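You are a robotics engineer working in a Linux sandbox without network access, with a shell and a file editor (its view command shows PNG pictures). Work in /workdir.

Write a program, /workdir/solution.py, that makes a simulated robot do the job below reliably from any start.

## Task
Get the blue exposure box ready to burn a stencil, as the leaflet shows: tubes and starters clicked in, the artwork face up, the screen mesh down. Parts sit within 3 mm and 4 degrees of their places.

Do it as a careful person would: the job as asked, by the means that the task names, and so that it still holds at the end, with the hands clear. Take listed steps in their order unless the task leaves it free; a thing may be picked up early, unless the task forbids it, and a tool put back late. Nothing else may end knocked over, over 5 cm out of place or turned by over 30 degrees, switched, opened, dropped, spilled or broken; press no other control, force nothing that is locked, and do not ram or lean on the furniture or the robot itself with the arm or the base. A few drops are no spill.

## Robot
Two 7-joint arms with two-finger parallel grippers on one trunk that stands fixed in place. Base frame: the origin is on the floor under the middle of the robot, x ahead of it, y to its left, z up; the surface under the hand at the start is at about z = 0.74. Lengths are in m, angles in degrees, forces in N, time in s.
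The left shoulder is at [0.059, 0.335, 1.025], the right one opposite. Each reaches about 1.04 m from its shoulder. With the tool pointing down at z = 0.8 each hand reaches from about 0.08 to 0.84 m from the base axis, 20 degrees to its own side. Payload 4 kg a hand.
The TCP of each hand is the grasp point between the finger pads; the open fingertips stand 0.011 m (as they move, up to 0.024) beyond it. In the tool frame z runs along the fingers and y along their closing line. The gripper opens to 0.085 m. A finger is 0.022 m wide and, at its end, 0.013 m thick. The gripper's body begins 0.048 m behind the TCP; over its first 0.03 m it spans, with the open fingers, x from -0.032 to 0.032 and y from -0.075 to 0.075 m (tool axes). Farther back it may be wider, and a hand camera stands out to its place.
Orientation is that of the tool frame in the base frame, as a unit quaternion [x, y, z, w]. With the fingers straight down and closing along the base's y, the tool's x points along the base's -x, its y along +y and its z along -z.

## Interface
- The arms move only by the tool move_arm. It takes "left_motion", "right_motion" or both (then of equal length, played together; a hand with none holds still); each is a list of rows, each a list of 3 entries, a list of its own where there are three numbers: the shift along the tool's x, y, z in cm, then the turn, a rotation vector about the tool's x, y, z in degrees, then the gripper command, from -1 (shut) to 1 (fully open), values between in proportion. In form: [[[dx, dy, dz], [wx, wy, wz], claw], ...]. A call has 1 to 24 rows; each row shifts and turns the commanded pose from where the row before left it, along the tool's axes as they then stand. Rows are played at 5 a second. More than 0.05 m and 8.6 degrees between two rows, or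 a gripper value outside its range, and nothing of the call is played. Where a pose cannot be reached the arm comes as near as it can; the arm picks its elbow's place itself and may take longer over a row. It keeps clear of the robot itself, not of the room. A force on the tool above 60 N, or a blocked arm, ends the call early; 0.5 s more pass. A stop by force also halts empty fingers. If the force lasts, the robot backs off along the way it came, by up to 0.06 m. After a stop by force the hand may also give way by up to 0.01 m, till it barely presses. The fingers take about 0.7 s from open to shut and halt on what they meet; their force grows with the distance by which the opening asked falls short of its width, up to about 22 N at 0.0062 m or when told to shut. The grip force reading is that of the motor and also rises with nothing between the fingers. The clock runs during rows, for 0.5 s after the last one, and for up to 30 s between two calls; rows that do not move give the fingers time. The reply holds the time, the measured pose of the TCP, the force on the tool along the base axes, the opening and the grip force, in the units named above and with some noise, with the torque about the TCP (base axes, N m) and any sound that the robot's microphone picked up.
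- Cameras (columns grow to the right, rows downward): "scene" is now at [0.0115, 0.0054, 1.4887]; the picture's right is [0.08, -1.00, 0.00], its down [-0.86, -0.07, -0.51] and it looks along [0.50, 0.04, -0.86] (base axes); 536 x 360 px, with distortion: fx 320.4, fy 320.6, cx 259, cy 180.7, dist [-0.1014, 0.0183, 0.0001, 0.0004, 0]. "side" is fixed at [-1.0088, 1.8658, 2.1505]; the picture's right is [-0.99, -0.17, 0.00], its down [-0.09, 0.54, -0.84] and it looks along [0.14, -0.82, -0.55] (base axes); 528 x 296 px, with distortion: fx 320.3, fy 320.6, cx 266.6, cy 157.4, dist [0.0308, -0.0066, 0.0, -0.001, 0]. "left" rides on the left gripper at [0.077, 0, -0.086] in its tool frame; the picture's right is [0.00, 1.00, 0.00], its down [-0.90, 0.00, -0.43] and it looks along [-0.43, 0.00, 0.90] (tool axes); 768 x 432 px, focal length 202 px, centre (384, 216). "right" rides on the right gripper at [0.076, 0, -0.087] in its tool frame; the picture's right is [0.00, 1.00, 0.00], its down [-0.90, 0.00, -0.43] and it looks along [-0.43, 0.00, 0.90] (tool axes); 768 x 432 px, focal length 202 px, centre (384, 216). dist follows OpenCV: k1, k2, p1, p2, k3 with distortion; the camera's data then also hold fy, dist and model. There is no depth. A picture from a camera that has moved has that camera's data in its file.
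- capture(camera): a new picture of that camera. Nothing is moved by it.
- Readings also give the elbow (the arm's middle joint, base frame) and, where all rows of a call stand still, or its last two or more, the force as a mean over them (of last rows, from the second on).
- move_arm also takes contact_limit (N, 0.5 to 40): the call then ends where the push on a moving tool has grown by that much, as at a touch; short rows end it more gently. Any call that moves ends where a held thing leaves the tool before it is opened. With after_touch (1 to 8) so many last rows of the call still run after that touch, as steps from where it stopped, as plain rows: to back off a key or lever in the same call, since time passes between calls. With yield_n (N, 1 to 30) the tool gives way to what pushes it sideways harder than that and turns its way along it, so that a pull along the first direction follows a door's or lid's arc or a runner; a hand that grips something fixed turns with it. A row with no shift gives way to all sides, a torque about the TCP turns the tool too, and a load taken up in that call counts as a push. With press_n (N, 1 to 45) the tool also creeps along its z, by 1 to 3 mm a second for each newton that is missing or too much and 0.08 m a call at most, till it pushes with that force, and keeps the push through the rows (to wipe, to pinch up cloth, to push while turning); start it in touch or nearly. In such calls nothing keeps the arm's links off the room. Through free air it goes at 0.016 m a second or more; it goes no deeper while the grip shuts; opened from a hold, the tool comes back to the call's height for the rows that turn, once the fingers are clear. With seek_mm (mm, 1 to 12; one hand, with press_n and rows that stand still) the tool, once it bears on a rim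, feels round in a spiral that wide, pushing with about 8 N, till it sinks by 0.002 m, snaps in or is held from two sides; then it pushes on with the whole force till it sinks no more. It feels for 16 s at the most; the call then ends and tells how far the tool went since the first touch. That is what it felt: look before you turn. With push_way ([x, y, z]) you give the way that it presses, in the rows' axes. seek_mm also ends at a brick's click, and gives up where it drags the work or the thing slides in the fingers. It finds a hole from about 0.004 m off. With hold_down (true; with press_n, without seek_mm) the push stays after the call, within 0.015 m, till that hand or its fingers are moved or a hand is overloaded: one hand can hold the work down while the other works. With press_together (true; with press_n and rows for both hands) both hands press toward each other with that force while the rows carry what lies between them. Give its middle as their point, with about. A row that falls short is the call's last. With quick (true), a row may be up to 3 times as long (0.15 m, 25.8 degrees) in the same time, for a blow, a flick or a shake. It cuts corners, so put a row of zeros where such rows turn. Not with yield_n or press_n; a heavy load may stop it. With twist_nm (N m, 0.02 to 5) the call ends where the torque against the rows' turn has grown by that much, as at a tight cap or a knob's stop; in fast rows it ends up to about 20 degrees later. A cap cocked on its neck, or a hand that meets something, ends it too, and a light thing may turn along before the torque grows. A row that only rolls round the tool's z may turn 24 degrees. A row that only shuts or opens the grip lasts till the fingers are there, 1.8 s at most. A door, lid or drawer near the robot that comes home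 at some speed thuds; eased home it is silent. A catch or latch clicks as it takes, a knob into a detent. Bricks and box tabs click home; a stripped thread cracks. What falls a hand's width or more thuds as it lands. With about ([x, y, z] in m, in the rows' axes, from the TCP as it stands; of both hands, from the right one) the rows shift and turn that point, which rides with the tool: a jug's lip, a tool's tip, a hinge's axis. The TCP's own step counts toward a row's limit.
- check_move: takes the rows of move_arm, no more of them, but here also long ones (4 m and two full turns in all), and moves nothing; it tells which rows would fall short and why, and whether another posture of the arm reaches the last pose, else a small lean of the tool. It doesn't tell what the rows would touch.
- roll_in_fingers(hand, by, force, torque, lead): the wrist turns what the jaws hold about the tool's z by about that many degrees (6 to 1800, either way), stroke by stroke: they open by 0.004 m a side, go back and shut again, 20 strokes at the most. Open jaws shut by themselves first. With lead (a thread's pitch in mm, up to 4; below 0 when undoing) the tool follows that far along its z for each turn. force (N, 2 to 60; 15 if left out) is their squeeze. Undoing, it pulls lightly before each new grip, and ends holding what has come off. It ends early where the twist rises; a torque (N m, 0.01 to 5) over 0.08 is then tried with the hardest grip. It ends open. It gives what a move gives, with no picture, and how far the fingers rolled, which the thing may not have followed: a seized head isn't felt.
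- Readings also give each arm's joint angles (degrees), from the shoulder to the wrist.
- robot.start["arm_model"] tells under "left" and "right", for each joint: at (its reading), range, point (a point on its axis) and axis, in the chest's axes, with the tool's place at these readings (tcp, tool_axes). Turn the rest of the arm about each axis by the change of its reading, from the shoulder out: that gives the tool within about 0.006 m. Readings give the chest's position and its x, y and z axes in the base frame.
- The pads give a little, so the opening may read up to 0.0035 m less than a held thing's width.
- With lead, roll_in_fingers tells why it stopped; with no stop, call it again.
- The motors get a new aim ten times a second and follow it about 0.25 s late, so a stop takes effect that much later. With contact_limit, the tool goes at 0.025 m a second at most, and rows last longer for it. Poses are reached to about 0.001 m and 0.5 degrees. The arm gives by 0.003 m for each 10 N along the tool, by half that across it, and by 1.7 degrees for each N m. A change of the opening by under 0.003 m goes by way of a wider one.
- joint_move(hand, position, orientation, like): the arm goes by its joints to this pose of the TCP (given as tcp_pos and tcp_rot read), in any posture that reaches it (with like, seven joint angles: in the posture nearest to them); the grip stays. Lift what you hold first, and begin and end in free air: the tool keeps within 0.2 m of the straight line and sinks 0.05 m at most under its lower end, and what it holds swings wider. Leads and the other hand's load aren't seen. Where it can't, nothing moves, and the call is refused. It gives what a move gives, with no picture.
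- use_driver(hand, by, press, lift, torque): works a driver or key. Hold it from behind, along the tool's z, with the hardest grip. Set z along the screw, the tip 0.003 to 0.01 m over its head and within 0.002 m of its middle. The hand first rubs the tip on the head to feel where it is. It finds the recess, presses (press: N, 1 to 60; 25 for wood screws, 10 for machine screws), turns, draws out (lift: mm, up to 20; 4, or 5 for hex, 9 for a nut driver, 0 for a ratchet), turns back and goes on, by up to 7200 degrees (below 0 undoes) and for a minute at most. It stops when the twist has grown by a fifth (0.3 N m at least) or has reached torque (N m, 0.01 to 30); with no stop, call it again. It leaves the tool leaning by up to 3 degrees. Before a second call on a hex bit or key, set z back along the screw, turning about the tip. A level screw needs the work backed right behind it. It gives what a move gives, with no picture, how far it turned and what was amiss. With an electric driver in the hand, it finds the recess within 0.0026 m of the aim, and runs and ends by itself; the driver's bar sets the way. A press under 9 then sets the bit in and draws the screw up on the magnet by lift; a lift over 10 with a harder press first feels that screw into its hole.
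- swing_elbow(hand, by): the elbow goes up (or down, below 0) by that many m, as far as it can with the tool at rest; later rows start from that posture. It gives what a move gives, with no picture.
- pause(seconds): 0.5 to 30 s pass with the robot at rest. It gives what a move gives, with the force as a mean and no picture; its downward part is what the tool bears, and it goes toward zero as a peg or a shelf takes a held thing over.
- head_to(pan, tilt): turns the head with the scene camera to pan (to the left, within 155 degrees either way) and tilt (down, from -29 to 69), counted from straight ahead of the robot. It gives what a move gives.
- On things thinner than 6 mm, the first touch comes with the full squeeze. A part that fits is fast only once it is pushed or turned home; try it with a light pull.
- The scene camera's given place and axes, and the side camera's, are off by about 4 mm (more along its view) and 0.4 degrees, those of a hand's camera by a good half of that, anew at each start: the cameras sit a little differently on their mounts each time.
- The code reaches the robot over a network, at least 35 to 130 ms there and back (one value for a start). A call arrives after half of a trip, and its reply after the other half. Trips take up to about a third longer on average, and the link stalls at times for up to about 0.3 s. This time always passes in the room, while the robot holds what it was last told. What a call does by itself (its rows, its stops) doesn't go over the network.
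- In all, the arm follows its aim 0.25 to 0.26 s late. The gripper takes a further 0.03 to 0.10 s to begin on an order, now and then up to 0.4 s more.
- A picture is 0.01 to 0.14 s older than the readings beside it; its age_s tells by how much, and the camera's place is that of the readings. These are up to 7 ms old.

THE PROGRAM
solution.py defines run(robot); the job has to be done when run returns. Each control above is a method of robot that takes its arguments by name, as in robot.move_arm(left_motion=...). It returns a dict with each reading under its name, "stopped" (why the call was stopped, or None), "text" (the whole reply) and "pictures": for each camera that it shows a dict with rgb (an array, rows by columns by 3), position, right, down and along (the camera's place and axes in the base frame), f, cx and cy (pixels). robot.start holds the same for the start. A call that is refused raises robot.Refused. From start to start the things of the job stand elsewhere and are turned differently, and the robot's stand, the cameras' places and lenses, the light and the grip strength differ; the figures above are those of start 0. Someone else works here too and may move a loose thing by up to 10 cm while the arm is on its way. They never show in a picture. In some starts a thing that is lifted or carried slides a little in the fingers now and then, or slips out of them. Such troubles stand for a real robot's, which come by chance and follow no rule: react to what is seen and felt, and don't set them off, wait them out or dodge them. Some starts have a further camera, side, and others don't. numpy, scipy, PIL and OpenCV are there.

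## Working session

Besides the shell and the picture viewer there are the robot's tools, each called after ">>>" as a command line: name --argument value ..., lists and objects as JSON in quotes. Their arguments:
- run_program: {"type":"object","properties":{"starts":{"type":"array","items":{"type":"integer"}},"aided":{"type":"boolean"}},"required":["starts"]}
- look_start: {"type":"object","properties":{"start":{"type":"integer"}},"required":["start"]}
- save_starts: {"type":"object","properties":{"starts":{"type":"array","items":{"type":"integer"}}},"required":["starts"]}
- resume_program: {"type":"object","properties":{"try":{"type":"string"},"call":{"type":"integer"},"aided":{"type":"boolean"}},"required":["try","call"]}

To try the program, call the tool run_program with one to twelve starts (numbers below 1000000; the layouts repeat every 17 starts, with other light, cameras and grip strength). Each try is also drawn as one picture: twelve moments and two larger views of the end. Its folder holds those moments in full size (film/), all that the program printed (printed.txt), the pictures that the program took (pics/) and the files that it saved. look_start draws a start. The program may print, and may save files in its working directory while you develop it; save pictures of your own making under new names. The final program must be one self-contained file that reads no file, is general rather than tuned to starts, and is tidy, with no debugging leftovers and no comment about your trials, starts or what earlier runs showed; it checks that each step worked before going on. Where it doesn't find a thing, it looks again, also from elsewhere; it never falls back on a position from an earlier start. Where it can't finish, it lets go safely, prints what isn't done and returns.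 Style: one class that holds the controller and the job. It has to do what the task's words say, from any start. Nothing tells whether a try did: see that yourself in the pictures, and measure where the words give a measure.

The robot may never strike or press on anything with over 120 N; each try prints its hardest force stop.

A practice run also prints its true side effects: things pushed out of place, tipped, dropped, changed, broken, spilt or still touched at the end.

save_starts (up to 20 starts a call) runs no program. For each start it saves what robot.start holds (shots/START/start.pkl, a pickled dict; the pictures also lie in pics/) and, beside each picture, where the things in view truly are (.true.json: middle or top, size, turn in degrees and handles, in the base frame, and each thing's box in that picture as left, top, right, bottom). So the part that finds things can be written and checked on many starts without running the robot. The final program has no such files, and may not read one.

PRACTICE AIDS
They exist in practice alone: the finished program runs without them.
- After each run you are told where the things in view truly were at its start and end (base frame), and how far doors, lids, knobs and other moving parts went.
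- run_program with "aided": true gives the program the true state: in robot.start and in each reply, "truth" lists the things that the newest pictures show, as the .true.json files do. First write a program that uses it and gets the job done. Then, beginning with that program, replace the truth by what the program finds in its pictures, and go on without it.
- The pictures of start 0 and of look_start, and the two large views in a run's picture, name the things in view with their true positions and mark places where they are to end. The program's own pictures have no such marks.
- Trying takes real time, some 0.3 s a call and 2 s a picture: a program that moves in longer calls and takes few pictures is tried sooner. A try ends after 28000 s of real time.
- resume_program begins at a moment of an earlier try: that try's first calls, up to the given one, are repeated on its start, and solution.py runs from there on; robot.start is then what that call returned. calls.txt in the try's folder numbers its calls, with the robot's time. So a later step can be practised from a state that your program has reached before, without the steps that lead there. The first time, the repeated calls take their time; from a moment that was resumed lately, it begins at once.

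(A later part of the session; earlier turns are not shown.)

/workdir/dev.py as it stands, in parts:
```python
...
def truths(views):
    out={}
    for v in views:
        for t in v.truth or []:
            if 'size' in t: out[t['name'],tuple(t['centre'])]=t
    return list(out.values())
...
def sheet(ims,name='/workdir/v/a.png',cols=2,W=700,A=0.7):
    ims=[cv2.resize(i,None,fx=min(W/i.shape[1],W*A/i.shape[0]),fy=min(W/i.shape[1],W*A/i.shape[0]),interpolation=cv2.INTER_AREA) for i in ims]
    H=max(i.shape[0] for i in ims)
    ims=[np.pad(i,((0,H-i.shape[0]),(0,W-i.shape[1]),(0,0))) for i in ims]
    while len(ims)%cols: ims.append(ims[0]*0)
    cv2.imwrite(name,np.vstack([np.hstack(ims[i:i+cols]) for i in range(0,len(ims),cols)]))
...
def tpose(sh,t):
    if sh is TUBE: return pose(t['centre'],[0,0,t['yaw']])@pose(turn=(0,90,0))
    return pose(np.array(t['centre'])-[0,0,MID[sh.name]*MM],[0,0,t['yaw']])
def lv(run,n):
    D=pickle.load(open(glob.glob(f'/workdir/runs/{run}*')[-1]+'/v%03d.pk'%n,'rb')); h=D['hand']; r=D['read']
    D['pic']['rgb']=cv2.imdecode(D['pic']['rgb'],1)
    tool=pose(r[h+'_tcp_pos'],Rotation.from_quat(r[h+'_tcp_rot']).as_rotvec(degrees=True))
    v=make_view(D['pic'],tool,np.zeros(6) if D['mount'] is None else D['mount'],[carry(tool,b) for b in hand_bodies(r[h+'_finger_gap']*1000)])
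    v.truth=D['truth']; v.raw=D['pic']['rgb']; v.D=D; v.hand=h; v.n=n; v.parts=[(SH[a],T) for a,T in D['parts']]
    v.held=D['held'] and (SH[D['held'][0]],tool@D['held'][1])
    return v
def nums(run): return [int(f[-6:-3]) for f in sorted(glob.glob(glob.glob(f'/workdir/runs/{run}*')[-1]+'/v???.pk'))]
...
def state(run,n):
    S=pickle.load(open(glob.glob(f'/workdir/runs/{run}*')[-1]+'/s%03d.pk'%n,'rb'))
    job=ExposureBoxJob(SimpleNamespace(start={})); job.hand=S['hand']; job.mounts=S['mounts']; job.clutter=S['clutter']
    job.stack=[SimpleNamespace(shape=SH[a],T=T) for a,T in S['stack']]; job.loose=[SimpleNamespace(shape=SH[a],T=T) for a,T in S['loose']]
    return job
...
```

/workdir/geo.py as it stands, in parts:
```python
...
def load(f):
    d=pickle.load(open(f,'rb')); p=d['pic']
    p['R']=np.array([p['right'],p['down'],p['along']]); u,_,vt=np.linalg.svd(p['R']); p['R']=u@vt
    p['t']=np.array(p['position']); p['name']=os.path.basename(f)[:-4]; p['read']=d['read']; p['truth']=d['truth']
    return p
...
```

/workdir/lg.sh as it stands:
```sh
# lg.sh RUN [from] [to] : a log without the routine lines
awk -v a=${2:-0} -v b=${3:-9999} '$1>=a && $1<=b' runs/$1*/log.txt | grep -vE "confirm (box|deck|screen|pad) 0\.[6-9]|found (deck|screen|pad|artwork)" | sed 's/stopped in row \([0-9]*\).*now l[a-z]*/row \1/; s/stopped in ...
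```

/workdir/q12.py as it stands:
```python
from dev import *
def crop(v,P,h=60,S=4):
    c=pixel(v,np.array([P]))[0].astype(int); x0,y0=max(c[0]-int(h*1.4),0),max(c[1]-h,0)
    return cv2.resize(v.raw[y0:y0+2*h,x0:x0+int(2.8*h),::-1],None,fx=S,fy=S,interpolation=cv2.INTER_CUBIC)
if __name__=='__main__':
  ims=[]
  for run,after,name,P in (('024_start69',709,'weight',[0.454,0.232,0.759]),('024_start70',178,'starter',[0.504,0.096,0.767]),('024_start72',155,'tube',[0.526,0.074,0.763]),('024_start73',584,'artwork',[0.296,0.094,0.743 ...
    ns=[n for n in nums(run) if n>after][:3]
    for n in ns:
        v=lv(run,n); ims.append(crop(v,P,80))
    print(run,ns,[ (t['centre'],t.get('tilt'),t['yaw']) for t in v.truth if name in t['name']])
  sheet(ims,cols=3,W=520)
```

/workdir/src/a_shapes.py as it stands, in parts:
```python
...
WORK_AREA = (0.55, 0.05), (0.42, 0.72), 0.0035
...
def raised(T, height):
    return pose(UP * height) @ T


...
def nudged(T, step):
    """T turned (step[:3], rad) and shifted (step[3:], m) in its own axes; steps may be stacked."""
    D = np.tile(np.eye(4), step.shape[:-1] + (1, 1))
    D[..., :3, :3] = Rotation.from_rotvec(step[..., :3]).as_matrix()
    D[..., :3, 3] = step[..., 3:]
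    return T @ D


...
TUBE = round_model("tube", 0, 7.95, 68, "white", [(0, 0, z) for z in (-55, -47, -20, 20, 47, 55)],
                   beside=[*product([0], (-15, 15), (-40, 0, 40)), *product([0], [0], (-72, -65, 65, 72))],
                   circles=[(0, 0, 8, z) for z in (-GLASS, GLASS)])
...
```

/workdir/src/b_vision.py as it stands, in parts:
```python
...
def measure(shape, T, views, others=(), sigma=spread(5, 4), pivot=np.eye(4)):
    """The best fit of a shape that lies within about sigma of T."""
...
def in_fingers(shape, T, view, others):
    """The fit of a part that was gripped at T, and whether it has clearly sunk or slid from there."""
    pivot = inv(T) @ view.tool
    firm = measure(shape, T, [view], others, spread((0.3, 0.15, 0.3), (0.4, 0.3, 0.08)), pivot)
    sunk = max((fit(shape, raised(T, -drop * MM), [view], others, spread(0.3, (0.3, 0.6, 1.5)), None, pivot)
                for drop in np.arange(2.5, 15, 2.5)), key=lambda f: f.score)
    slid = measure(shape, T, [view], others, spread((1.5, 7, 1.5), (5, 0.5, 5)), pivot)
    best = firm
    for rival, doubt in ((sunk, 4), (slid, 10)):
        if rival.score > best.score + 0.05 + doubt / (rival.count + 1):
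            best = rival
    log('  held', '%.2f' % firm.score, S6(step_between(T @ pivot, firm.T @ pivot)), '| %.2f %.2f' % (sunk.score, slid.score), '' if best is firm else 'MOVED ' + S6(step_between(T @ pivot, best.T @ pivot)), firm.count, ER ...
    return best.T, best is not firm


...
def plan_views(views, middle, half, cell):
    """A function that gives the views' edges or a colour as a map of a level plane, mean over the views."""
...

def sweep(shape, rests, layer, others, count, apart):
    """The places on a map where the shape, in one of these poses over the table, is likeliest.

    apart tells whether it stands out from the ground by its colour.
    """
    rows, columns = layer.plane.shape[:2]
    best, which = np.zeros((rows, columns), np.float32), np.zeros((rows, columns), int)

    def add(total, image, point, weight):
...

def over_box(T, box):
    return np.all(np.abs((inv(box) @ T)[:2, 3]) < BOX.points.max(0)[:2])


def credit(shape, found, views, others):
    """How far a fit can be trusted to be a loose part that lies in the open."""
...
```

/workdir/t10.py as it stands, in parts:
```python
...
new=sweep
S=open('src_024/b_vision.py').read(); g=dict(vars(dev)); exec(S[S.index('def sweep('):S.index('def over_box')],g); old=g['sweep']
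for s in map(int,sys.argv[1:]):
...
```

>>> run_program --starts '[75,76,77,78,79,80]' --aided true

```text
start 75: the program ran to its end; ended at 359 s after 199 calls; force stops 0; side effects: none; picture: runs/027_start75/film.png
truly, at the start (base frame, m): exposure box middle [0.622, 0.041, 0.771], turned -173.0 degrees; window deck middle [0.669, 0.487, 0.773], turned 80.0 degrees; artwork plate middle [0.476, 0.403, 0.761], turned -88.0 degrees; coated screen middle [0.659, -0.21, 0.768], turned -90.0 degrees; pressure pad middle [0.527, -0.17, 0.775], turned -90.0 degrees; ring weight middle [0.43, 0.508, 0.758], turned 38.0 degrees; ring weight middle [0.515, 0.186, 0.75], turned 6.0 degrees; lamp tube middle [0.431, -0.024, 0.752], turned -77.0 degrees; lamp tube middle [0.536, -0.342, 0.756], turned -71.0 degrees; lamp starter middle [0.451, -0.255, 0.766], turned 51.0 degrees; lamp starter middle [0.416, -0.38, 0.758], turned 129.0 degrees; lamp board middle [0.562, -0.21, 0.75], turned -90.0 degrees
truly, at the end (base frame, m): exposure box middle [0.622, 0.041, 0.771], turned -173.0 degrees; window deck middle [0.669, 0.487, 0.773], turned 80.0 degrees; artwork plate middle [0.476, 0.403, 0.761], turned -88.0 degrees; coated screen middle [0.659, -0.21, 0.768], turned -90.0 degrees; pressure pad middle [0.527, -0.17, 0.775], turned -90.0 degrees; ring weight middle [0.43, 0.508, 0.758], turned 38.0 degrees; ring weight middle [0.515, 0.186, 0.75], turned 6.0 degrees; lamp tube middle [0.431, -0.024, 0.752], turned -77.0 degrees; lamp tube middle [0.627, -0.004, 0.774], turned 7.0 degrees; lamp starter middle [0.451, -0.255, 0.766], turned 51.0 degrees; lamp starter middle [0.416, -0.38, 0.758], turned 129.0 degrees; deck board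 middle [0.576, 0.406, 0.749], turned -88.0 degrees; lamp board middle [0.562, -0.21, 0.75], turned -90.0 degrees; green t-shirt middle [0.598, 0.738, 0.766]
Not done: tube, starter, starter, deck, artwork, screen, pad, weight, weight (the tube isn't where it was).

start 76: the program ran to its end; ended at 1338 s after 772 calls; force stops 0; side effects: none; picture: runs/027_start76/film.png
truly, at the start (base frame, m): exposure box middle [0.573, 0.107, 0.771], turned -19.0 degrees; window deck middle [0.666, 0.497, 0.768], turned -20.0 degrees; artwork plate middle [0.423, 0.434, 0.761], turned -91.0 degrees; coated screen middle [0.667, -0.258, 0.768], turned 76.0 degrees; pressure pad middle [0.477, -0.17, 0.775], turned -90.0 degrees; ring weight middle [0.346, 0.343, 0.756], turned -111.0 degrees; ring weight middle [0.434, 0.612, 0.75], turned -25.0 degrees; lamp tube middle [0.373, -0.384, 0.748], turned 175.0 degrees; lamp tube middle [0.584, -0.057, 0.748], turned 179.0 degrees; lamp starter middle [0.557, -0.209, 0.766], turned -78.0 degrees; lamp starter middle [0.546, -0.337, 0.766], turned 109.0 degrees; lamp board middle [0.512, -0.21, 0.75], turned -90.0 degrees; deck board middle [0.523, 0.433, 0.749], turned -91.0 degrees
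truly, at the end (base frame, m): exposure box middle [0.572, 0.106, 0.771], turned -20.0 degrees; window deck middle [0.666, 0.497, 0.768], turned -20.0 degrees; artwork plate middle [0.423, 0.434, 0.761], turned -91.0 degrees; coated screen middle [0.667, -0.258, 0.768], turned 76.0 degrees; pressure pad middle [0.477, -0.17, 0.775], turned -90.0 degrees; ring weight middle [0.346, 0.343, 0.756], turned -111.0 degrees; ring weight middle [0.434, 0.612, 0.75], turned -25.0 degrees; lamp tube middle [0.573, 0.11, 0.774], turned 161.0 degrees; lamp tube middle [0.587, 0.15, 0.774], turned 160.0 degrees; lamp starter middle [0.514, 0.078, 0.773], turned 3.0 degrees; lamp starter middle [0.346, 0.013, 0.75], turned 45.0 degrees; deck board middle [0.523, 0.433, 0.749], turned -91.0 degrees; lamp board middle [0.512, -0.21, 0.75], turned -90.0 degrees; green t-shirt middle [0.548, 0.738, 0.766]
Not done: starter, deck, artwork, screen, pad, weight, weight (the starter didn't go into its seat).

start 77: the program ran to its end; ended at 1364 s after 757 calls; force stops 0; side effects: none; picture: runs/027_start77/film.png
truly, at the start (base frame, m): exposure box middle [0.506, 0.077, 0.771], turned 82.0 degrees; window deck middle [0.68, 0.44, 0.769], turned 3.0 degrees; artwork plate middle [0.462, 0.36, 0.761], turned -90.0 degrees; coated screen middle [0.708, -0.272, 0.768], turned -152.0 degrees; pressure pad middle [0.527, -0.22, 0.775], turned -90.0 degrees; ring weight middle [0.465, 0.542, 0.75], turned 148.0 degrees; ring weight middle [0.714, 0.155, 0.75], turned -14.0 degrees; lamp tube middle [0.524, -0.093, 0.748], turned -168.0 degrees; lamp tube middle [0.521, -0.426, 0.753], turned 99.0 degrees; lamp starter middle [0.447, -0.469, 0.758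], turned -43.0 degrees; lamp starter middle [0.38, -0.12, 0.758], turned -98.0 degrees; lamp board middle [0.562, -0.26, 0.75], turned -90.0 degrees; deck board middle [0.562, 0.36, 0.749], turned -90.0 degrees
truly, at the end (base frame, m): exposure box middle [0.506, 0.077, 0.771], turned 82.0 degrees; window deck middle [0.68, 0.44, 0.769], turned 3.0 degrees; artwork plate middle [0.462, 0.36, 0.761], turned -90.0 degrees; coated screen middle [0.709, -0.272, 0.768], turned -152.0 degrees; pressure pad middle [0.528, -0.22, 0.775], turned -90.0 degrees; ring weight middle [0.465, 0.542, 0.75], turned 148.0 degrees; ring weight middle [0.714, 0.155, 0.75], turned -14.0 degrees; lamp tube middle [0.502, 0.078, 0.774], turned 82.0 degrees; lamp tube middle [0.46, 0.084, 0.774], turned -98.0 degrees; lamp starter middle [0.545, 0.026, 0.773], turned -28.0 degrees; deck board middle [0.562, 0.36, 0.749], turned -90.0 degrees; lamp board middle [0.563, -0.26, 0.75], turned -90.0 degrees; green t-shirt middle [0.598, 0.688, 0.766]
Not done: starter, deck, artwork, screen, pad, weight, weight (no starter was found).

start 78: the program ran to its end; ended at 1149 s after 599 calls; force stops 0; side effects: none; picture: runs/027_start78/film.png
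truly, at the start (base frame, m): exposure box middle [0.507, 0.025, 0.771], turned 146.0 degrees; window deck middle [0.57, 0.386, 0.771], turned -12.0 degrees; artwork plate middle [0.357, 0.358, 0.761], turned -92.0 degrees; coated screen middle [0.634, -0.312, 0.767], turned -151.0 degrees; pressure pad middle [0.427, -0.22, 0.775], turned -90.0 degrees; ring weight middle [0.456, 0.54, 0.75], turned 38.0 degrees; ring weight middle [0.318, 0.112, 0.75], turned -102.0 degrees; lamp tube middle [0.309, -0.22, 0.76], turned -90.0 degrees; lamp tube middle [0.599, -0.183, 0.756], turned 174.0 degrees; lamp starter middle [0.45, -0.339, 0.766], turned -66.0 degrees; lamp starter middle [0.39, -0.487, 0.758], turned 26.0 degrees; lamp board middle [0.462, -0.26, 0.75], turned -90.0 degrees; deck board middle [0.457, 0.354, 0.749], turned -92.0 degrees; leaflet middle [0.809, 0.025, 0.873], turned -90.0 degrees
truly, at the end (base frame, m): exposure box middle [0.507, 0.026, 0.771], turned 146.0 degrees; window deck middle [0.57, 0.386, 0.771], turned -12.0 degrees; artwork plate middle [0.357, 0.358, 0.761], turned -92.0 degrees; coated screen middle [0.635, -0.312, 0.767], turned -151.0 degrees; pressure pad middle [0.427, -0.22, 0.775], turned -90.0 degrees; ring weight middle [0.456, 0.54, 0.75], turned 38.0 degrees; ring weight middle [0.318, 0.112, 0.75], turned -102.0 degrees; lamp tube middle [0.481, -0.012, 0.774], turned -34.0 degrees; lamp tube middle [0.505, 0.022, 0.774], turned -34.0 degrees; lamp starter middle [0.57, 0.038, 0.773], turned -10.0 degrees; lamp starter middle [0.308, -0.026, 0.75], turned 134.0 degrees; deck board middle [0.457, 0.354, 0.749], turned -92.0 degrees; lamp board middle [0.462, -0.26, 0.75], turned -90.0 degrees; green t-shirt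 middle [0.498, 0.688, 0.766]
Not done: starter, deck, artwork, screen, pad, weight, weight (the left arm didn't get where it was sent).

start 79: the program ran to its end; ended at 462 s after 251 calls; force stops 0; side effects: ex tube1 on the floor; picture: runs/027_start79/film.png
truly, at the start (base frame, m): exposure box middle [0.575, -0.072, 0.771], turned -95.0 degrees; window deck middle [0.607, 0.333, 0.773], turned -150.0 degrees; artwork plate middle [0.428, 0.28, 0.761], turned -89.0 degrees; coated screen middle [0.553, -0.504, 0.76], turned -152.0 degrees; pressure pad middle [0.48, -0.323, 0.775], turned -89.0 degrees; ring weight middle [0.401, 0.018, 0.75], turned 45.0 degrees; ring weight middle [0.366, 0.384, 0.758], turned -107.0 degrees; lamp tube middle [0.394, -0.134, 0.748], turned -108.0 degrees; lamp tube middle [0.406, -0.299, 0.76], turned -86.0 degrees; lamp starter middle [0.316, -0.485, 0.758], turned 25.0 degrees; lamp starter middle [0.363, -0.389, 0.766], turned -26.0 degrees; lamp board middle [0.516, -0.362, 0.75], turned -89.0 degrees; deck board middle [0.528, 0.282, 0.749], turned -89.0 degrees
truly, at the end (base frame, m): exposure box middle [0.575, -0.072, 0.771], turned -95.0 degrees; window deck middle [0.607, 0.333, 0.773], turned -150.0 degrees; artwork plate middle [0.428, 0.28, 0.761], turned -89.0 degrees; coated screen middle [0.553, -0.504, 0.76], turned -152.0 degrees; pressure pad middle [0.48, -0.323, 0.775], turned -89.0 degrees; ring weight middle [0.401, 0.018, 0.75], turned 45.0 degrees; ring weight middle [0.366, 0.384, 0.758], turned -107.0 degrees; lamp tube middle [0.621, -0.076, 0.774], turned -95.0 degrees; lamp tube middle [0.439, -0.639, 0.008], turned 20.0 degrees; lamp starter middle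 [0.316, -0.485, 0.758], turned 25.0 degrees; lamp starter middle [0.363, -0.388, 0.766], turned -26.0 degrees; green t-shirt middle [0.548, 0.588, 0.766]; lamp board middle [0.516, -0.362, 0.75], turned -89.0 degrees; deck board middle [0.528, 0.282, 0.749], turned -89.0 degrees
Not done: tube, starter, starter, deck, artwork, screen, pad, weight, weight (the tube isn't where it was).

start 80: the program ran to its end; ended at 913 s after 467 calls; force stops 0; side effects: none; picture: runs/027_start80/film.png
truly, at the start (base frame, m): exposure box middle [0.404, -0.014, 0.771], turned -162.0 degrees; window deck middle [0.508, 0.332, 0.773], turned 2.0 degrees; artwork plate middle [0.292, 0.328, 0.761], turned -91.0 degrees; coated screen middle [0.557, -0.362, 0.767], turned -177.0 degrees; pressure pad middle [0.375, -0.271, 0.775], turned -90.0 degrees; ring weight middle [0.251, 0.156, 0.75], turned 20.0 degrees; ring weight middle [0.578, 0.137, 0.75], turned 84.0 degrees; lamp tube middle [0.256, -0.27, 0.76], turned -90.0 degrees; lamp tube middle [0.308, -0.493, 0.748], turned -175.0 degrees; lamp starter middle [0.411, -0.157, 0.758], turned 172.0 degrees; lamp starter middle [0.504, -0.523, 0.758], turned -51.0 degrees; lamp board middle [0.409, -0.311, 0.75], turned -90.0 degrees; leaflet middle [0.742, 0.003, 0.873], turned -98.0 degrees; deck board middle [0.392, 0.327, 0.749], turned -91.0 degrees; red ink pot middle [0.822, -0.53, 0.784], turned -108.0 degrees
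truly, at the end (base frame, m): exposure box middle [0.404, -0.014, 0.771], turned -162.0 degrees; window deck middle [0.508, 0.332, 0.773], turned 2.0 degrees; artwork plate middle [0.292, 0.328, 0.761], turned -91.0 degrees; coated screen middle [0.557, -0.362, 0.767], turned -177.0 degrees; pressure pad middle [0.375, -0.271, 0.775], turned -90.0 degrees; ring weight middle [0.251, 0.156, 0.75], turned 20.0 degrees; ring weight middle [0.578, 0.137, 0.75], turned 84.0 degrees; lamp tube middle [0.377, -0.173, 0.748], turned 0.0 degrees; lamp tube middle [0.419, -0.058, 0.774], turned -161.0 degrees; lamp starter middle [0.433, -0.135, 0.751], turned 141.0 degrees; lamp starter middle [0.504, -0.523, 0.758], turned -51.0 degrees; green t-shirt middle [0.448, 0.637, 0.766]; lamp board middle [0.409, -0.311, 0.75], turned -90.0 degrees; deck board middle [0.392, 0.327, 0.749], turned -91.0 degrees
Not done: tube, starter, starter, deck, artwork, screen, pad, weight, weight (the tube couldn't be gripped).
```

```bash
cd /workdir; W=150 sh lg.sh 027_start75 70 | grep -v "  held" | head -70
```

```text
 77 mount right [-0.1 0.0 0.3|0.8 1.3 -1.9]
 77 found tube 0.54 [ 0.54 -0.34  0.76] up 0.09 e(-0.3 2.5 1.7)
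 77 found tube 0.39 [ 0.8  -0.04  0.75] up 0.03 e(372.4 -10.5 0.3)
 77 found weight 0.82 [0.43 0.51 0.76] up 1.00 e(0.7 -0.7 0.7)
 77 found weight 0.73 [0.52 0.19 0.75] up 1.00 e(1.5 -0.3 0.3)
 77 found starter 0.84 [ 0.41 -0.38  0.76] up 1.00 e(-1.1 1.0 -0.9)
 77 found starter 0.76 [ 0.45 -0.25  0.77] up 1.00 e(-0.6 1.5 -1.1)
 77 plan tube right 5.3 [-0.02  0.    0.  ] gc 0.0 tilt 5 roll -70
 83  confirm tube 0.62 278 [0.8 -1.4 -15.0|1.8 0.1 -0.4] e(0.2 2.3 0.0)
 83 plan tube right 8.4 [-0.02  0.    0.  ] gc 0.0 tilt 7 roll -70
 85  confirm tube 0.63 428 [0.2 -0.3 -0.2|0.2 0.3 0.1] e(0.1 2.4 -0.3)
 89  at grip False [-0.1 0.0 -0.0|1.0 -0.7 0.2]
 90  gap 15.7
103  hover [-0.2 0.0 0.3|-0.9 0.1 -0.2] tilt 16 roll -24
104     > {'cl': 4} row 12 F [-2.4, -0.9, -0.2]
104  down True False h 2.9 [0.2 -0.3 0.1|0.1 1.1 -2.7]
105     > {'press_n': 12} heard: snap F [-10.4, -3.7, 11.7]
105  press True h -0.1
106  in seat 0.8 mm 0.5 deg h -0.3
113  confirm tube 0.49 280 [0.2 -1.5 -0.4|0.9 0.4 -1.2] e(-0.2 1.3 -0.7)
113 CHECK tube 1.3 mm 1.2 deg [ 0.4  0.1 -1.2] [0.4 0.1] True
113 plan tube right 50.3 [-0.02  0.    0.02] gc 0.8 tilt 20 roll 67
113 stroke right 18.5 [-1.    0.06  0.  ] 0.009000000000000001 tilt 24 roll -24
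118  confirm tube 0.28 242 [-6.3 -1.6 -1.3|-3.1 5.1 0.4] e(171.3 -29.9 -18.6)
118 SETBACK the tube isn't where it was
131 found tube 0.43 [ 0.8  -0.03  0.75] up 0.04 e(176.3 -30.4 -22.1)
131 plan tube right 50.5 [-0.02  0.    0.02] gc 0.8 tilt 22 roll 67
131 stroke right 18.6 [-1.    0.06  0.  ] 0.009000000000000001 tilt 24 roll -24
137  confirm tube 0.23 250 [-8.7 -7.1 0.7|9.7 2.1 1.9] e(174.7 -28.0 -31.8)
137 SETBACK the tube isn't where it was
150 found tube 0.44 [ 0.8  -0.03  0.75] up 0.06 e(176.1 -30.4 -21.2)
150 plan tube right 50.4 [-0.02  0.    0.02] gc 0.8 tilt 24 roll 67
150 stroke right 18.7 [-1.    0.05  0.  ] 0.009000000000000001 tilt 24 roll -24
151    swing [ 38  51  37  50 -28  86 -99] [  28   49   11   49   -8   82 -108]
157  confirm tube 0.20 249 [-8.9 1.3 1.6|-1.3 1.3 -2.3] e(174.5 -32.7 -20.1)
157 SETBACK the tube isn't where it was
169 found tube 0.45 [ 0.8  -0.03  0.76] up 0.13 e(174.6 -29.9 -18.4)
169 plan tube right 50.5 [-0.02  0.    0.02] gc 1.8 tilt 20 roll 67
169 stroke right 18.4 [-1.    0.02  0.  ] 0.005 tilt 24 roll -24
176  confirm tube 0.16 287 [-6.6 1.6 -0.1|-0.8 -0.3 -4.6] e(174.8 -34.6 -18.2)
176 SETBACK the tube isn't where it was
187 found tube 0.44 [ 0.8  -0.03  0.75] up 0.14 e(175.2 -29.9 -19.6)
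187 plan tube right 50.5 [-0.02  0.    0.02] gc 1.8 tilt 19 roll 68
187 stroke right 19.2 [-1.    0.01  0.  ] 0.009000000000000001 tilt 24 roll -21
194  confirm tube 0.23 271 [-5.2 -3.6 0.7|-0.9 -0.8 -8.6] e(175.9 -38.5 -19.9)
194 SETBACK the tube isn't where it was
199 END real 587 s, sim 359.4 elbows (0.3571, 32) (0.3951, 16)
```

```bash
cd /workdir; grep -nE "DROPPED|SETBACK|REFUSED|CHECK|ASIDE|stroke|found starter" runs/027_start76/log.txt | cut -d: -f2- | cut -c1-140
```

```text
 82 found starter 0.80 [ 0.55 -0.34  0.77] up 1.00 e(-0.6 -0.7 -0.8)
 82 found starter 0.73 [ 0.56 -0.21  0.77] up 1.00 e(0.4 -0.5 -0.4)
101 stroke right 0.0 [0.02 1.   0.  ] 0.017 tilt 0 roll 62
111 stroke right 0.0 [0.02 1.   0.  ] 0.017 tilt 0 roll 62
133 DROPPED tube
135 SETBACK the tube slipped out of the fingers
189 CHECK tube 0.4 mm 0.9 deg [-0.   0.1 -0.3] [-0.   0.1] True
227 CHECK tube 0.8 mm 0.4 deg [-0.2 -0.2 -0.8] [-0.2 -0.2] True
244 DROPPED starter
246 SETBACK the starter slipped out of the fingers
260 found starter 0.80 [0.54 0.   0.75] up 0.06 e(-0.2 -0.5 0.6)
297 CHECK starter 1.0 mm 0.0 deg [ 0.4 -0.1 -0.9] [ 0.4 -0.1] True
297 PLAN ASIDE starter right 4.5 [-0.02  0.01  0.  ] gc 2.2 tilt 14 roll 19
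301 PLAN ASIDE starter right 7.5 [-0.02  0.01  0.  ] gc 2.2 tilt 14 roll 21
309 ASIDE [0.44 0.01 0.76] 0.5
310 DROPPED starter
312 SETBACK the starter slipped out of the fingers
327 found starter 0.85 [ 0.57 -0.02  0.75] up 0.05 e(0.3 -1.0 0.0)
327 PLAN ASIDE starter left 4.5 [-0.02  0.    0.  ] gc 0.0 tilt 18 roll 79
339 PLAN ASIDE starter left 7.6 [-0.02  0.    0.  ] gc 0.0 tilt 22 roll 80
346 ASIDE [0.35 0.01 0.76] 1.2
435 SETBACK the starter didn't go into its seat
452 found starter 0.76 [0.35 0.01 0.75] up 0.03 e(-0.1 -0.8 -0.3)
533 SETBACK the starter didn't go into its seat
551 found starter 0.76 [0.35 0.01 0.75] up 0.03 e(0.1 -0.7 1.0)
630 SETBACK the starter didn't go into its seat
647 found starter 0.74 [0.35 0.01 0.75] up -0.01 e(0.2 -0.6 0.3)
653 PLAN ASIDE starter left 4.9 [-0.02  0.    0.  ] gc 0.0 tilt 3 roll 3
670 PLAN ASIDE starter left 7.9 [-0.02  0.    0.  ] gc 0.0 tilt 5 roll 4
678 ASIDE [0.35 0.01 0.76] 0.1
762 SETBACK the starter didn't go into its seat
```

```bash
cd /workdir; W=150 sh lg.sh 027_start76 297 440 | head -90
```

```text
297  confirm starter 0.60 248 [0.0 -0.0 0.1|-0.3 0.0 -0.9] e(0.7 -0.8 -0.1)
297 CHECK starter 1.0 mm 0.0 deg [ 0.4 -0.1 -0.9] [ 0.4 -0.1] True
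297 PLAN ASIDE starter right 4.5 [-0.02  0.01  0.  ] gc 2.2 tilt 14 roll 19
301  confirm starter 0.68 265 [0.8 6.5 7.2|0.1 0.2 -0.5] e(0.0 -0.9 0.5)
301 PLAN ASIDE starter right 7.5 [-0.02  0.01  0.  ] gc 2.2 tilt 14 roll 21
303  confirm starter 0.67 404 [-0.2 -0.2 0.0|0.5 -0.0 0.0] e(-0.1 -1.0 0.0)
307  at grip False [-0.3 -0.1 -0.2|-0.6 1.0 -0.2]
308  gap 36.5
309 ASIDE [0.44 0.01 0.76] 0.5
310 DROPPED starter
312 LOST at [ 0.5  -0.    0.85] gap 0.1
312 SETBACK the starter slipped out of the fingers
327 found starter 0.85 [ 0.57 -0.02  0.75] up 0.05 e(0.3 -1.0 0.0)
327 PLAN ASIDE starter left 4.5 [-0.02  0.    0.  ] gc 0.0 tilt 18 roll 79
339  confirm starter 0.75 267 [-1.1 4.7 -4.4|-1.4 -0.3 1.4] e(-0.6 0.1 1.4)
339 PLAN ASIDE starter left 7.6 [-0.02  0.    0.  ] gc 0.0 tilt 22 roll 80
341  confirm starter 0.71 407 [0.4 -0.3 -0.0|1.2 0.5 0.3] e(-1.0 0.1 0.1)
344  at grip False [0.2 -0.0 0.0|0.6 0.6 0.1]
345  gap 35.9
346 ASIDE [0.35 0.01 0.76] 1.2
349    swing [  2  43 -44 114  43  19   0] [ 21  35 -15 115 -24  16  62]
351     > {'cl': 4} row 17 F [0.2, 0.7, 0.5]
354 plan starter right 23.1 [-0.01  0.    0.03] gc 3.2 tilt 62 roll 88
364  confirm starter 0.85 243 [0.7 -4.7 1.6|-0.1 5.6 1.9] e(0.5 -1.9 -0.4)
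364 plan starter right 24.0 [-0.01  0.    0.03] gc 3.2 tilt 57 roll 89
366  confirm starter 0.86 367 [-0.3 0.7 -0.0|0.8 0.3 -0.4] e(0.5 -1.5 -1.3)
370  at grip False [0.1 -0.1 0.1|0.4 -1.6 1.0]
372  gap 20.6
376   held 0.77 [0.2 0.2 -0.1|1.4 -0.1 -0.0] | 0.72 0.86  76 tp(1.4 -0.4 1.2) tilt 178
379   held 0.64 [0.5 0.0 -0.1|0.8 -0.7 0.0] | 0.62 0.80  76 tp(1.2 -0.6 0.9) tilt 178
382   held 0.66 [0.6 0.1 -0.2|0.6 -0.6 0.0] | 0.46 0.72  75 tp(1.5 -0.6 0.4) tilt 179
386  hover [-0.2 -0.1 -0.0|-0.7 -0.8 0.3] tilt 30 roll 87
387     > {'cl': 4} row 9 F [0.8, -0.2, 1.2]
387  down True False h 0.6 [0.1 -0.1 -0.3|-0.4 0.3 -0.4]
388  press False h 0.2
389   held 0.59 [0.1 0.0 0.0|0.8 -0.3 0.0] | 0.52 0.81  40 tp(1.4 -0.7 0.6) tilt 179
389  in seat 1.1 mm 0.5 deg h 0.1
392   held 0.78 [0.1 0.2 -0.1|1.5 0.1 -0.0] | 0.73 0.86  74 tp(1.6 0.0 0.8) tilt 178
394   held 0.63 [0.0 0.1 0.0|1.4 -0.1 0.1] | 0.66 0.80  72 tp(1.6 -1.0 1.4) tilt 178
397   held 0.68 [0.5 0.1 -0.2|0.7 -0.5 -0.0] | 0.51 0.69  75 tp(1.5 0.2 1.2) tilt 178
401  hover [0.2 0.3 0.3|0.4 0.0 0.7] tilt 30 roll 87
402     > {'cl': 4} row 9 F [0.2, 1.0, 0.4]
402  down True False h 0.6 [-0.0 -0.1 -0.2|-0.3 -0.7 -0.5]
403  press False h 0.1
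404   held 0.57 [-0.0 0.0 0.0|0.8 0.0 0.0] | 0.54 0.85  39 tp(1.6 -0.4 0.5) tilt 179
404  in seat 1.1 mm 0.8 deg h 0.1
407   held 0.77 [0.1 0.2 -0.0|1.2 -0.0 -0.0] | 0.72 0.85  72 tp(1.8 -0.2 1.2) tilt 178
409   held 0.66 [0.3 0.0 -0.1|1.1 -0.4 0.0] | 0.68 0.81  73 tp(1.3 0.0 1.2) tilt 178
412   held 0.59 [0.6 0.1 -0.2|0.6 -0.5 0.0] | 0.62 0.67  73 tp(1.7 0.0 1.2) tilt 178
416  hover [0.1 -0.3 0.4|0.1 -0.4 0.7] tilt 30 roll 86
417     > {'cl': 4} row 9 F [-0.5, 0.2, 0.4]
417  down True False h 0.8 [0.0 0.3 -0.0|-0.6 -0.1 -0.6]
418  press False h 0.1
419   held 0.53 [0.1 0.0 -0.0|0.7 -0.2 0.0] | 0.54 0.84  41 tp(1.5 -0.7 0.5) tilt 179
419  in seat 1.1 mm 0.4 deg h 0.0
422   held 0.75 [0.1 0.2 -0.1|1.6 -0.0 -0.0] | 0.73 0.85  74 tp(1.7 -0.1 1.1) tilt 178
424   held 0.68 [0.0 -0.0 -0.0|0.6 0.1 0.1] | 0.64 0.81  75 tp(0.9 -0.3 0.4) tilt 178
427   held 0.63 [-0.1 0.1 0.0|0.9 0.0 -0.0] | 0.52 0.75  74 tp(1.6 -0.0 0.7) tilt 178
431  hover [0.1 0.0 -0.3|-1.0 -0.6 1.8] tilt 30 roll 87
432     > {'cl': 4} row 9 F [0.7, 0.5, 1.2]
432  down True False h 0.6 [0.0 -0.1 -0.3|0.0 0.8 -0.7]
433  press False h 0.1
434   held 0.57 [-0.0 0.1 -0.0|0.8 0.1 0.0] | 0.56 0.84  39 tp(1.0 0.2 0.7) tilt 178
434  in seat 1.4 mm 0.5 deg h 0.2
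435 SETBACK the starter didn't go into its seat
438     > {'cl': 4} row 17 F [-0.2, 0.1, 0.5]
```

```bash
cd /workdir; for s in 77 78 79 80; do echo == $s; grep -nE "DROPPED|SETBACK|REFUSED|CHECK|ASIDE|stroke|found (starter|tube)|OBST|rolled" runs/027_start$s/log.txt | cut -d: -f2- | cut -c1-120 | head -48; done
```

```text
== 77
 77 found tube 0.64 [ 0.52 -0.43  0.75] up 0.07 e(0.7 -0.4 -1.0)
 77 found tube 0.44 [ 0.52 -0.09  0.74] up -0.01 e(0.4 0.1 -2.6)
 77 found starter 0.87 [ 0.38 -0.12  0.76] up 1.00 e(-0.4 0.7 -0.5)
 77 found starter 0.86 [ 0.45 -0.47  0.76] up 1.00 e(0.7 0.4 -0.5)
115 CHECK tube 0.3 mm 1.9 deg [-0.1 -0.2 -0.1] [-0.1 -0.2] True
132 DROPPED tube
134 SETBACK the tube slipped out of the fingers
147 found tube 0.58 [0.5  0.05 0.78] up -0.23 e(0.7 0.2 -0.2)
192 CHECK tube 0.5 mm 0.4 deg [ 0.2  0.2 -0.4] [0.2 0.2] True
210 DROPPED starter
212 SETBACK the starter slipped out of the fingers
223 found starter 0.80 [ 0.44 -0.09  0.75] up 0.04 e(0.5 0.8 1.0)
276 CHECK starter 1.0 mm 3.0 deg [ 0.3 -0.5 -0.8] [ 0.3 -0.5] True
276 stroke right 0.0 [-0.95 -0.32  0.  ] 0.017 tilt 0 roll -13
280 stroke right 0.0 [-0.94 -0.34  0.  ] 0.017 tilt 0 roll -12
286  rolled [-31.2 -11.3   0. ]
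287 stroke right 0.0 [-0.94 -0.34  0.  ] 0.017 tilt 0 roll -13
291 stroke right 0.0 [-0.94 -0.33  0.  ] 0.017 tilt 0 roll -13
297  rolled [-32.5 -10.4   0.2]
298 stroke right 0.0 [-0.94 -0.33  0.  ] 0.017 tilt 0 roll -14
302 stroke right 0.0 [-0.94 -0.34  0.  ] 0.017 tilt 0 roll -13
308  rolled [-31.6 -11.5   0.1]
330 DROPPED starter
332 SETBACK the starter slipped out of the fingers
345 found starter 0.81 [ 0.42 -0.09  0.75] up 0.03 e(0.6 0.3 0.6)
345 stroke right 0.0 [-0.81 -0.59  0.  ] 0.017 tilt 0 roll 1
351 stroke right 0.0 [-0.81 -0.59  0.  ] 0.017 tilt 0 roll 2
357  rolled [-27.1 -19.5  -0.2]
375 stroke right 0.0 [-0.81 -0.59  0.  ] 0.017 tilt 0 roll 2
382 stroke right 0.0 [-0.73 -0.69  0.  ] 0.017 tilt 0 roll 8
388  rolled [-24.8 -23.6   0.2]
471 SETBACK the starter didn't go into its seat
497 found starter 0.76 [ 0.39 -0.1   0.75] up 0.05 e(0.9 0.0 1.1)
529 SETBACK the right arm didn't get where it was sent
658 SETBACK no starter was found
754 SETBACK no starter was found
== 78
 76 found tube 0.54 [ 0.31 -0.22  0.76] up -0.01 e(-1.4 1.2 -0.8)
 76 found tube 0.48 [ 0.6  -0.18  0.76] up 0.00 e(-0.4 0.5 0.1)
 76 found starter 0.86 [ 0.39 -0.49  0.76] up 1.00 e(-0.5 0.4 -0.3)
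 76 found starter 0.76 [ 0.45 -0.34  0.77] up 1.00 e(0.1 2.6 1.6)
 89  OBSTACLE [-0.16 -0.16  0.05] [-2.2, 1.0, 7.6] [-0.1  -0.99 -0.05]
 90 stroke right 0.0 [0.1  0.99 0.  ] 0.017 tilt 0 roll 69
 96 stroke right 2.3 [0.1  0.99 0.  ] 0.017 tilt 0 roll 69
102  rolled [ 4.7 34.9  0.2]
120 DROPPED tube
122 SETBACK the tube slipped out of the fingers
136 found tube 0.57 [ 0.32 -0.02  0.75] up -0.01 e(-0.0 0.6 -0.8)
181 CHECK tube 0.1 mm 0.6 deg [-0.  0. -0.] [-0.  0.] True
204 DROPPED tube
206 SETBACK the tube slipped out of the fingers
219 found tube 0.80 [ 0.58 -0.11  0.79] up 0.56 e(-0.2 0.8 1.4)
257 CHECK tube 0.6 mm 1.5 deg [ 0.2 -0.2  0.5] [ 0.2 -0.2] True
307 CHECK starter 0.8 mm 0.0 deg [-0.3 -0.1 -0.7] [-0.3 -0.1] True
323 DROPPED starter
325 SETBACK the starter slipped out of the fingers
336 found starter 0.64 [ 0.43 -0.32  0.76] up -0.10 e(0.1 -0.6 1.9)
343 SETBACK the right arm didn't get where it was sent
386 found starter 0.59 [ 0.43 -0.32  0.76] up -0.04 e(-0.8 0.1 -0.3)
393 SETBACK the right arm didn't get where it was sent
433 found starter 0.61 [ 0.43 -0.32  0.76] up -0.04 e(-0.7 0.1 -0.9)
505 SETBACK the starter slipped out of the fingers
517 found starter 0.69 [0.46 0.11 0.77] up 0.02 e(0.3 0.4 -0.2)
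517 PLAN ASIDE starter left 92.7 [-0.02  0.   -0.02] gc 4.5 tilt 30 roll -69
517 stroke left 12.5 [ 0.99 -0.14  0.  ] 0.006 tilt 12 roll -68
527 stroke left 11.8 [ 0.99 -0.12  0.  ] 0.006 tilt 12 roll -67
533  rolled [11.8 -1.3 -1.2]
534 PLAN ASIDE starter left 90.9 [-0.02  0.    0.02] gc 4.5 tilt 28 roll 111
534 stroke left 10.7 [ 0.99 -0.12  0.  ] 0.011 tilt 12 roll -67
538 stroke left 8.9 [ 0.99 -0.12  0.  ] 0.011 tilt 12 roll -67
544  rolled [21.8 -2.4 -2.7]
545 stroke left 21.2 [ 0.99 -0.12  0.  ] 0.011 tilt 0 roll -67
549 stroke left 32.5 [ 0.99 -0.13  0.  ] 0.011 tilt 0 roll -68
555  rolled [21.3 -3.2 -1.6]
556 PLAN ASIDE starter left 24.3 [-0.02  0.   -0.02] gc 2.2 tilt 24 roll -67
560 PLAN ASIDE starter left 59.3 [-0.02  0.    0.02] gc 2.2 tilt 26 roll 100
572 ASIDE [ 0.31 -0.02  0.76] 2.0
588 SETBACK the left arm didn't get where it was sent
599 SETBACK the left arm didn't get where it was sent
== 79
 78 found tube 0.55 [ 0.41 -0.3   0.76] up 0.00 e(-0.9 -0.6 1.3)
 78 found tube 0.50 [ 0.39 -0.13  0.75] up -0.01 e(-0.5 -0.5 -0.7)
 78 found starter 0.77 [ 0.32 -0.49  0.76] up 1.00 e(-1.4 -1.2 0.1)
 78 found starter 0.70 [ 0.36 -0.39  0.77] up 1.00 e(-0.6 -1.4 -0.8)
114 CHECK tube 1.6 mm 0.7 deg [ 0.4 -0.1  1.5] [ 0.4 -0.1] True
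133 DROPPED tube
135 SETBACK the tube slipped out of the fingers
180 found starter 0.76 [ 0.31 -0.49  0.76] up 1.00 e(-1.6 -1.6 0.3)
180 found starter 0.72 [ 0.36 -0.39  0.77] up 1.00 e(-0.6 -1.6 -1.3)
180 found tube 0.39 [ 0.77 -0.21  0.75] up 0.04 e(105.3 -67.7 -118.3)
180 stroke right 7.4 [-1.   -0.07  0.  ] 0.017 tilt 24 roll -6
186 SETBACK the tube isn't where it was
198 found tube 0.41 [ 0.77 -0.21  0.75] up 0.02 e(107.5 -68.2 -124.3)
198 stroke right 8.9 [-1.   -0.05  0.  ] 0.014 tilt 24 roll -7
204 SETBACK the tube isn't where it was
218 found tube 0.41 [ 0.77 -0.21  0.75] up 0.02 e(107.1 -68.0 -122.7)
218 stroke right 8.9 [-1.   -0.05  0.  ] 0.014 tilt 24 roll -7
225 SETBACK the tube isn't where it was
240 found tube 0.40 [ 0.77 -0.21  0.75] up 0.01 e(107.0 -68.2 -122.7)
240 stroke right 8.9 [-1.   -0.04  0.  ] 0.014 tilt 24 roll -7
247 SETBACK the tube isn't where it was
== 80
 88 found tube 0.56 [ 0.26 -0.27  0.76] up -0.01 e(-0.8 -0.0 -1.9)
 88 found tube 0.43 [ 0.31 -0.49  0.75] up -0.14 e(5.9 1.7 1.5)
 88 found starter 0.89 [ 0.41 -0.16  0.76] up 1.00 e(1.1 0.5 -0.6)
 88 found starter 0.85 [ 0.51 -0.52  0.76] up 1.00 e(0.9 0.8 0.2)
122 found tube 0.54 [ 0.26 -0.27  0.76] up 0.00 e(-0.6 0.1 -1.6)
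122 found tube 0.43 [ 0.31 -0.49  0.75] up -0.12 e(5.3 0.9 0.6)
122 found starter 0.90 [ 0.41 -0.16  0.76] up 1.00 e(1.0 0.4 -0.9)
122 found starter 0.86 [ 0.51 -0.52  0.76] up 1.00 e(0.8 0.7 0.0)
155 found tube 0.57 [ 0.26 -0.27  0.76] up -0.00 e(0.1 -0.1 -1.1)
155 found tube 0.39 [ 0.31 -0.49  0.75] up -0.11 e(4.5 1.2 0.9)
155 found starter 0.89 [ 0.41 -0.16  0.76] up 1.00 e(1.2 0.5 -0.5)
155 found starter 0.86 [ 0.51 -0.52  0.76] up 1.00 e(0.9 0.9 0.2)
191 CHECK tube 0.3 mm 1.0 deg [ 0.  -0.1  0.3] [ 0.  -0.1] True
207 DROPPED tube
209 SETBACK the tube slipped out of the fingers
255 found starter 0.86 [ 0.51 -0.52  0.76] up 1.00 e(0.7 0.9 0.2)
255 found tube 0.46 [ 0.38 -0.15  0.74] up 0.02 e(-1.4 -1.0 -4.5)
289 found starter 0.87 [ 0.51 -0.52  0.76] up 1.00 e(1.0 1.1 0.4)
289 found tube 0.49 [ 0.38 -0.15  0.74] up 0.01 e(0.1 -0.3 -2.6)
289 found starter 0.62 [ 0.43 -0.13  0.75] up -0.00 e(0.8 0.9 -0.4)
320 found starter 0.86 [ 0.51 -0.52  0.76] up 1.00 e(0.9 1.1 0.5)
320 found tube 0.49 [ 0.38 -0.15  0.74] up 0.01 e(0.2 -0.5 -2.8)
320 found starter 0.62 [ 0.43 -0.13  0.75] up 0.01 e(0.8 0.8 -0.7)
320 stroke right 3.3 [-0.26 -0.96  0.  ] 0.014 tilt 0 roll 45
325 stroke right 3.4 [-0.26 -0.96  0.  ] 0.014 tilt 0 roll 45
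331  rolled [ -8.3 -27.   -1.1]
332 stroke right 6.4 [-0.26 -0.96  0.  ] 0.011 tilt 0 roll -44
337 stroke right 1.6 [-0.22 -0.98  0.  ] 0.017 tilt 0 roll 48
344  rolled [ -7.6 -34.   -5.3]
345 stroke right 1.6 [0.22 0.98 0.  ] 0.017 tilt 0 roll 52
349 SETBACK the tube isn't where it was
363 found tube 0.55 [ 0.38 -0.16  0.75] up 0.01 e(1.3 0.1 -1.2)
363 stroke right 3.1 [-0.14 -0.99  0.  ] 0.014 tilt 0 roll 50
371 stroke right 3.0 [-0.14 -0.99  0.  ] 0.014 tilt 0 roll 51
379  rolled [ -3.7 -28.5  -2. ]
380 stroke right 2.3 [0.14 0.99 0.  ] 0.017 tilt 0 roll 57
385 SETBACK the tube couldn't be gripped
404 found tube 0.41 [ 0.38 -0.17  0.75] up 0.01 e(1.2 0.6 -1.3)
404 stroke right 5.8 [-0.07 -1.    0.  ] 0.009000000000000001 tilt 0 roll 57
414 stroke right 5.3 [-0.06 -1.    0.  ] 0.009000000000000001 tilt 0 roll 57
421  rolled [ -1.  -17.5   0. ]
422 stroke right 3.9 [0.06 1.   0.  ] 0.017 tilt 0 roll 62
430 SETBACK the tube couldn't be gripped
446 found tube 0.39 [ 0.38 -0.17  0.75] up 0.01 e(1.1 -0.0 -1.6)
446 stroke right 8.2 [-0.02 -1.    0.  ] 0.006 tilt 0 roll -30
451 stroke right 8.2 [-0.01 -1.    0.  ] 0.006 tilt 0 roll -30
457  rolled [  0.6 -12.   -1.1]
458 stroke right 5.3 [0.01 1.   0.  ] 0.017 tilt 0 roll 64
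```

```bash
cd /workdir
cat > q18.py <<'E'
from q12 import *
import dev
run='027_start75'; ns=[n for n in nums(run) if n<78]; print(ns)
M=pickle.load(open(f'runs/{run}/s077.pk','rb'))['mounts']
V=[lv(run,n) for n in ns[:12:2]]
for v in V: v.T=nudged(v.given,M[v.hand])
job=state(run,77); oth=[(p.shape,p.T) for p in job.stack+job.loose if not p.shape.round]
tr=truths(V); t=[t for t in tr if 'tube' in t['name']]; print(t)
layer=plan_views(V,*WORK_AREA)
S=open('src_024/b_vision.py').read(); g=dict(vars(dev)); exec(S[S.index('def sweep('):S.index('def over_box')],g); old=g['sweep']
for f in (old,sweep):
  for T in f(TUBE,[raised(T,z) for T in TUBE.rests for z in (0,.008,.016)],layer,oth,12,True):
    m=measure(TUBE,T,V,oth); print(T[:3,3],m.T[:3,3],'%.2f %.2f'%(m.score,credit(TUBE,m,V,oth)),m.count)
  print()
for x in t:
    m=measure(TUBE,tpose(TUBE,x),V,oth); print('true',m.T[:3,3],m.T[:3,2],'%.2f %.2f'%(m.score,credit(TUBE,m,V,oth)),m.count)
ims=[crop(v,[0.431,-0.024,0.752],60) for v in V[1:3]+V[4:6]]+[crop(v,[0.8,-0.04,0.75],60) for v in V[2:3]+[lv(run,118)]]
sheet([i for i in ims if i.size],cols=3,W=500)
E
python q18.py
```

```text
[15, 17, 20, 22, 25, 27, 31, 33, 36, 38, 41, 43, 49, 52, 55, 59, 67, 70, 73, 77]
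[{'name': 'lamp tube', 'centre': [0.431, -0.024, 0.752], 'size': [0.136, 0.016, 0.016], 'yaw': -77.0, 'tilt': 9, 'foot_top_z': [0.739, 0.766]}, {'name': 'lamp tube', 'centre': [0.536, -0.342, 0.756], 'size': [0.136, 0.016, 0.016], 'yaw': -71.0, 'tilt': 9, 'foot_top_z': [0.739, 0.772]}]
[ 0.54 -0.34  0.76] [ 0.54 -0.34  0.76] 0.54 0.54 444
[ 0.43 -0.02  0.76] [ 0.43 -0.02  0.75] 0.50 0.00 379
[ 0.63 -0.21  0.76] [ 0.62 -0.21  0.76] 0.46 0.00 51
[ 0.69 -0.21  0.76] [ 0.69 -0.21  0.75] 0.59 0.00 137
[ 0.58 -0.07  0.75] [ 0.6  -0.07  0.75] 0.24 0.00 369
[ 0.44 -0.05  0.76] [ 0.43 -0.03  0.75] 0.37 0.00 389
[ 0.53 -0.25  0.76] [ 0.53 -0.25  0.76] 0.07 0.07 427
[0.68 0.21 0.75] [0.68 0.21 0.74] 0.13 0.00 307
[ 0.53 -0.32  0.76] [ 0.54 -0.34  0.76] 0.54 0.54 455
[ 0.54 -0.36  0.75] [ 0.54 -0.34  0.76] 0.53 0.00 459
[ 0.71 -0.21  0.75] [ 0.71 -0.21  0.75] 0.00 0.00 0
[ 0.68 -0.14  0.75] [ 0.67 -0.15  0.74] 0.34 0.00 56

[ 0.54 -0.34  0.76] [ 0.54 -0.34  0.76] 0.54 0.54 444
[ 0.43 -0.02  0.76] [ 0.43 -0.02  0.75] 0.51 0.00 373
[ 0.43 -0.04  0.75] [ 0.43 -0.02  0.75] 0.50 0.00 371
[ 0.53 -0.32  0.76] [ 0.54 -0.34  0.76] 0.54 0.54 455
[ 0.58 -0.07  0.75] [ 0.6  -0.07  0.75] 0.24 0.24 385
[ 0.43 -0.    0.76] [ 0.43 -0.02  0.75] 0.48 0.00 392
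[ 0.54 -0.36  0.75] [ 0.54 -0.34  0.76] 0.53 0.00 459
[ 0.81 -0.03  0.75] [ 0.8  -0.03  0.75] 0.39 0.39 390
[ 0.66 -0.3   0.75] [ 0.66 -0.29  0.75] 0.13 0.00 48
[0.35 0.01 0.75] [0.35 0.01 0.74] 0.09 0.00 421
[0.35 0.04 0.75] [0.35 0.04 0.74] 0.09 0.00 420
[0.68 0.35 0.75] [0.69 0.35 0.75] 0.19 0.19 303

true [ 0.43 -0.02  0.75] [ 0.23 -0.96  0.14] 0.51 0.00 369
true [ 0.54 -0.34  0.76] [ 0.32 -0.94 -0.1 ] 0.53 0.53 449
```

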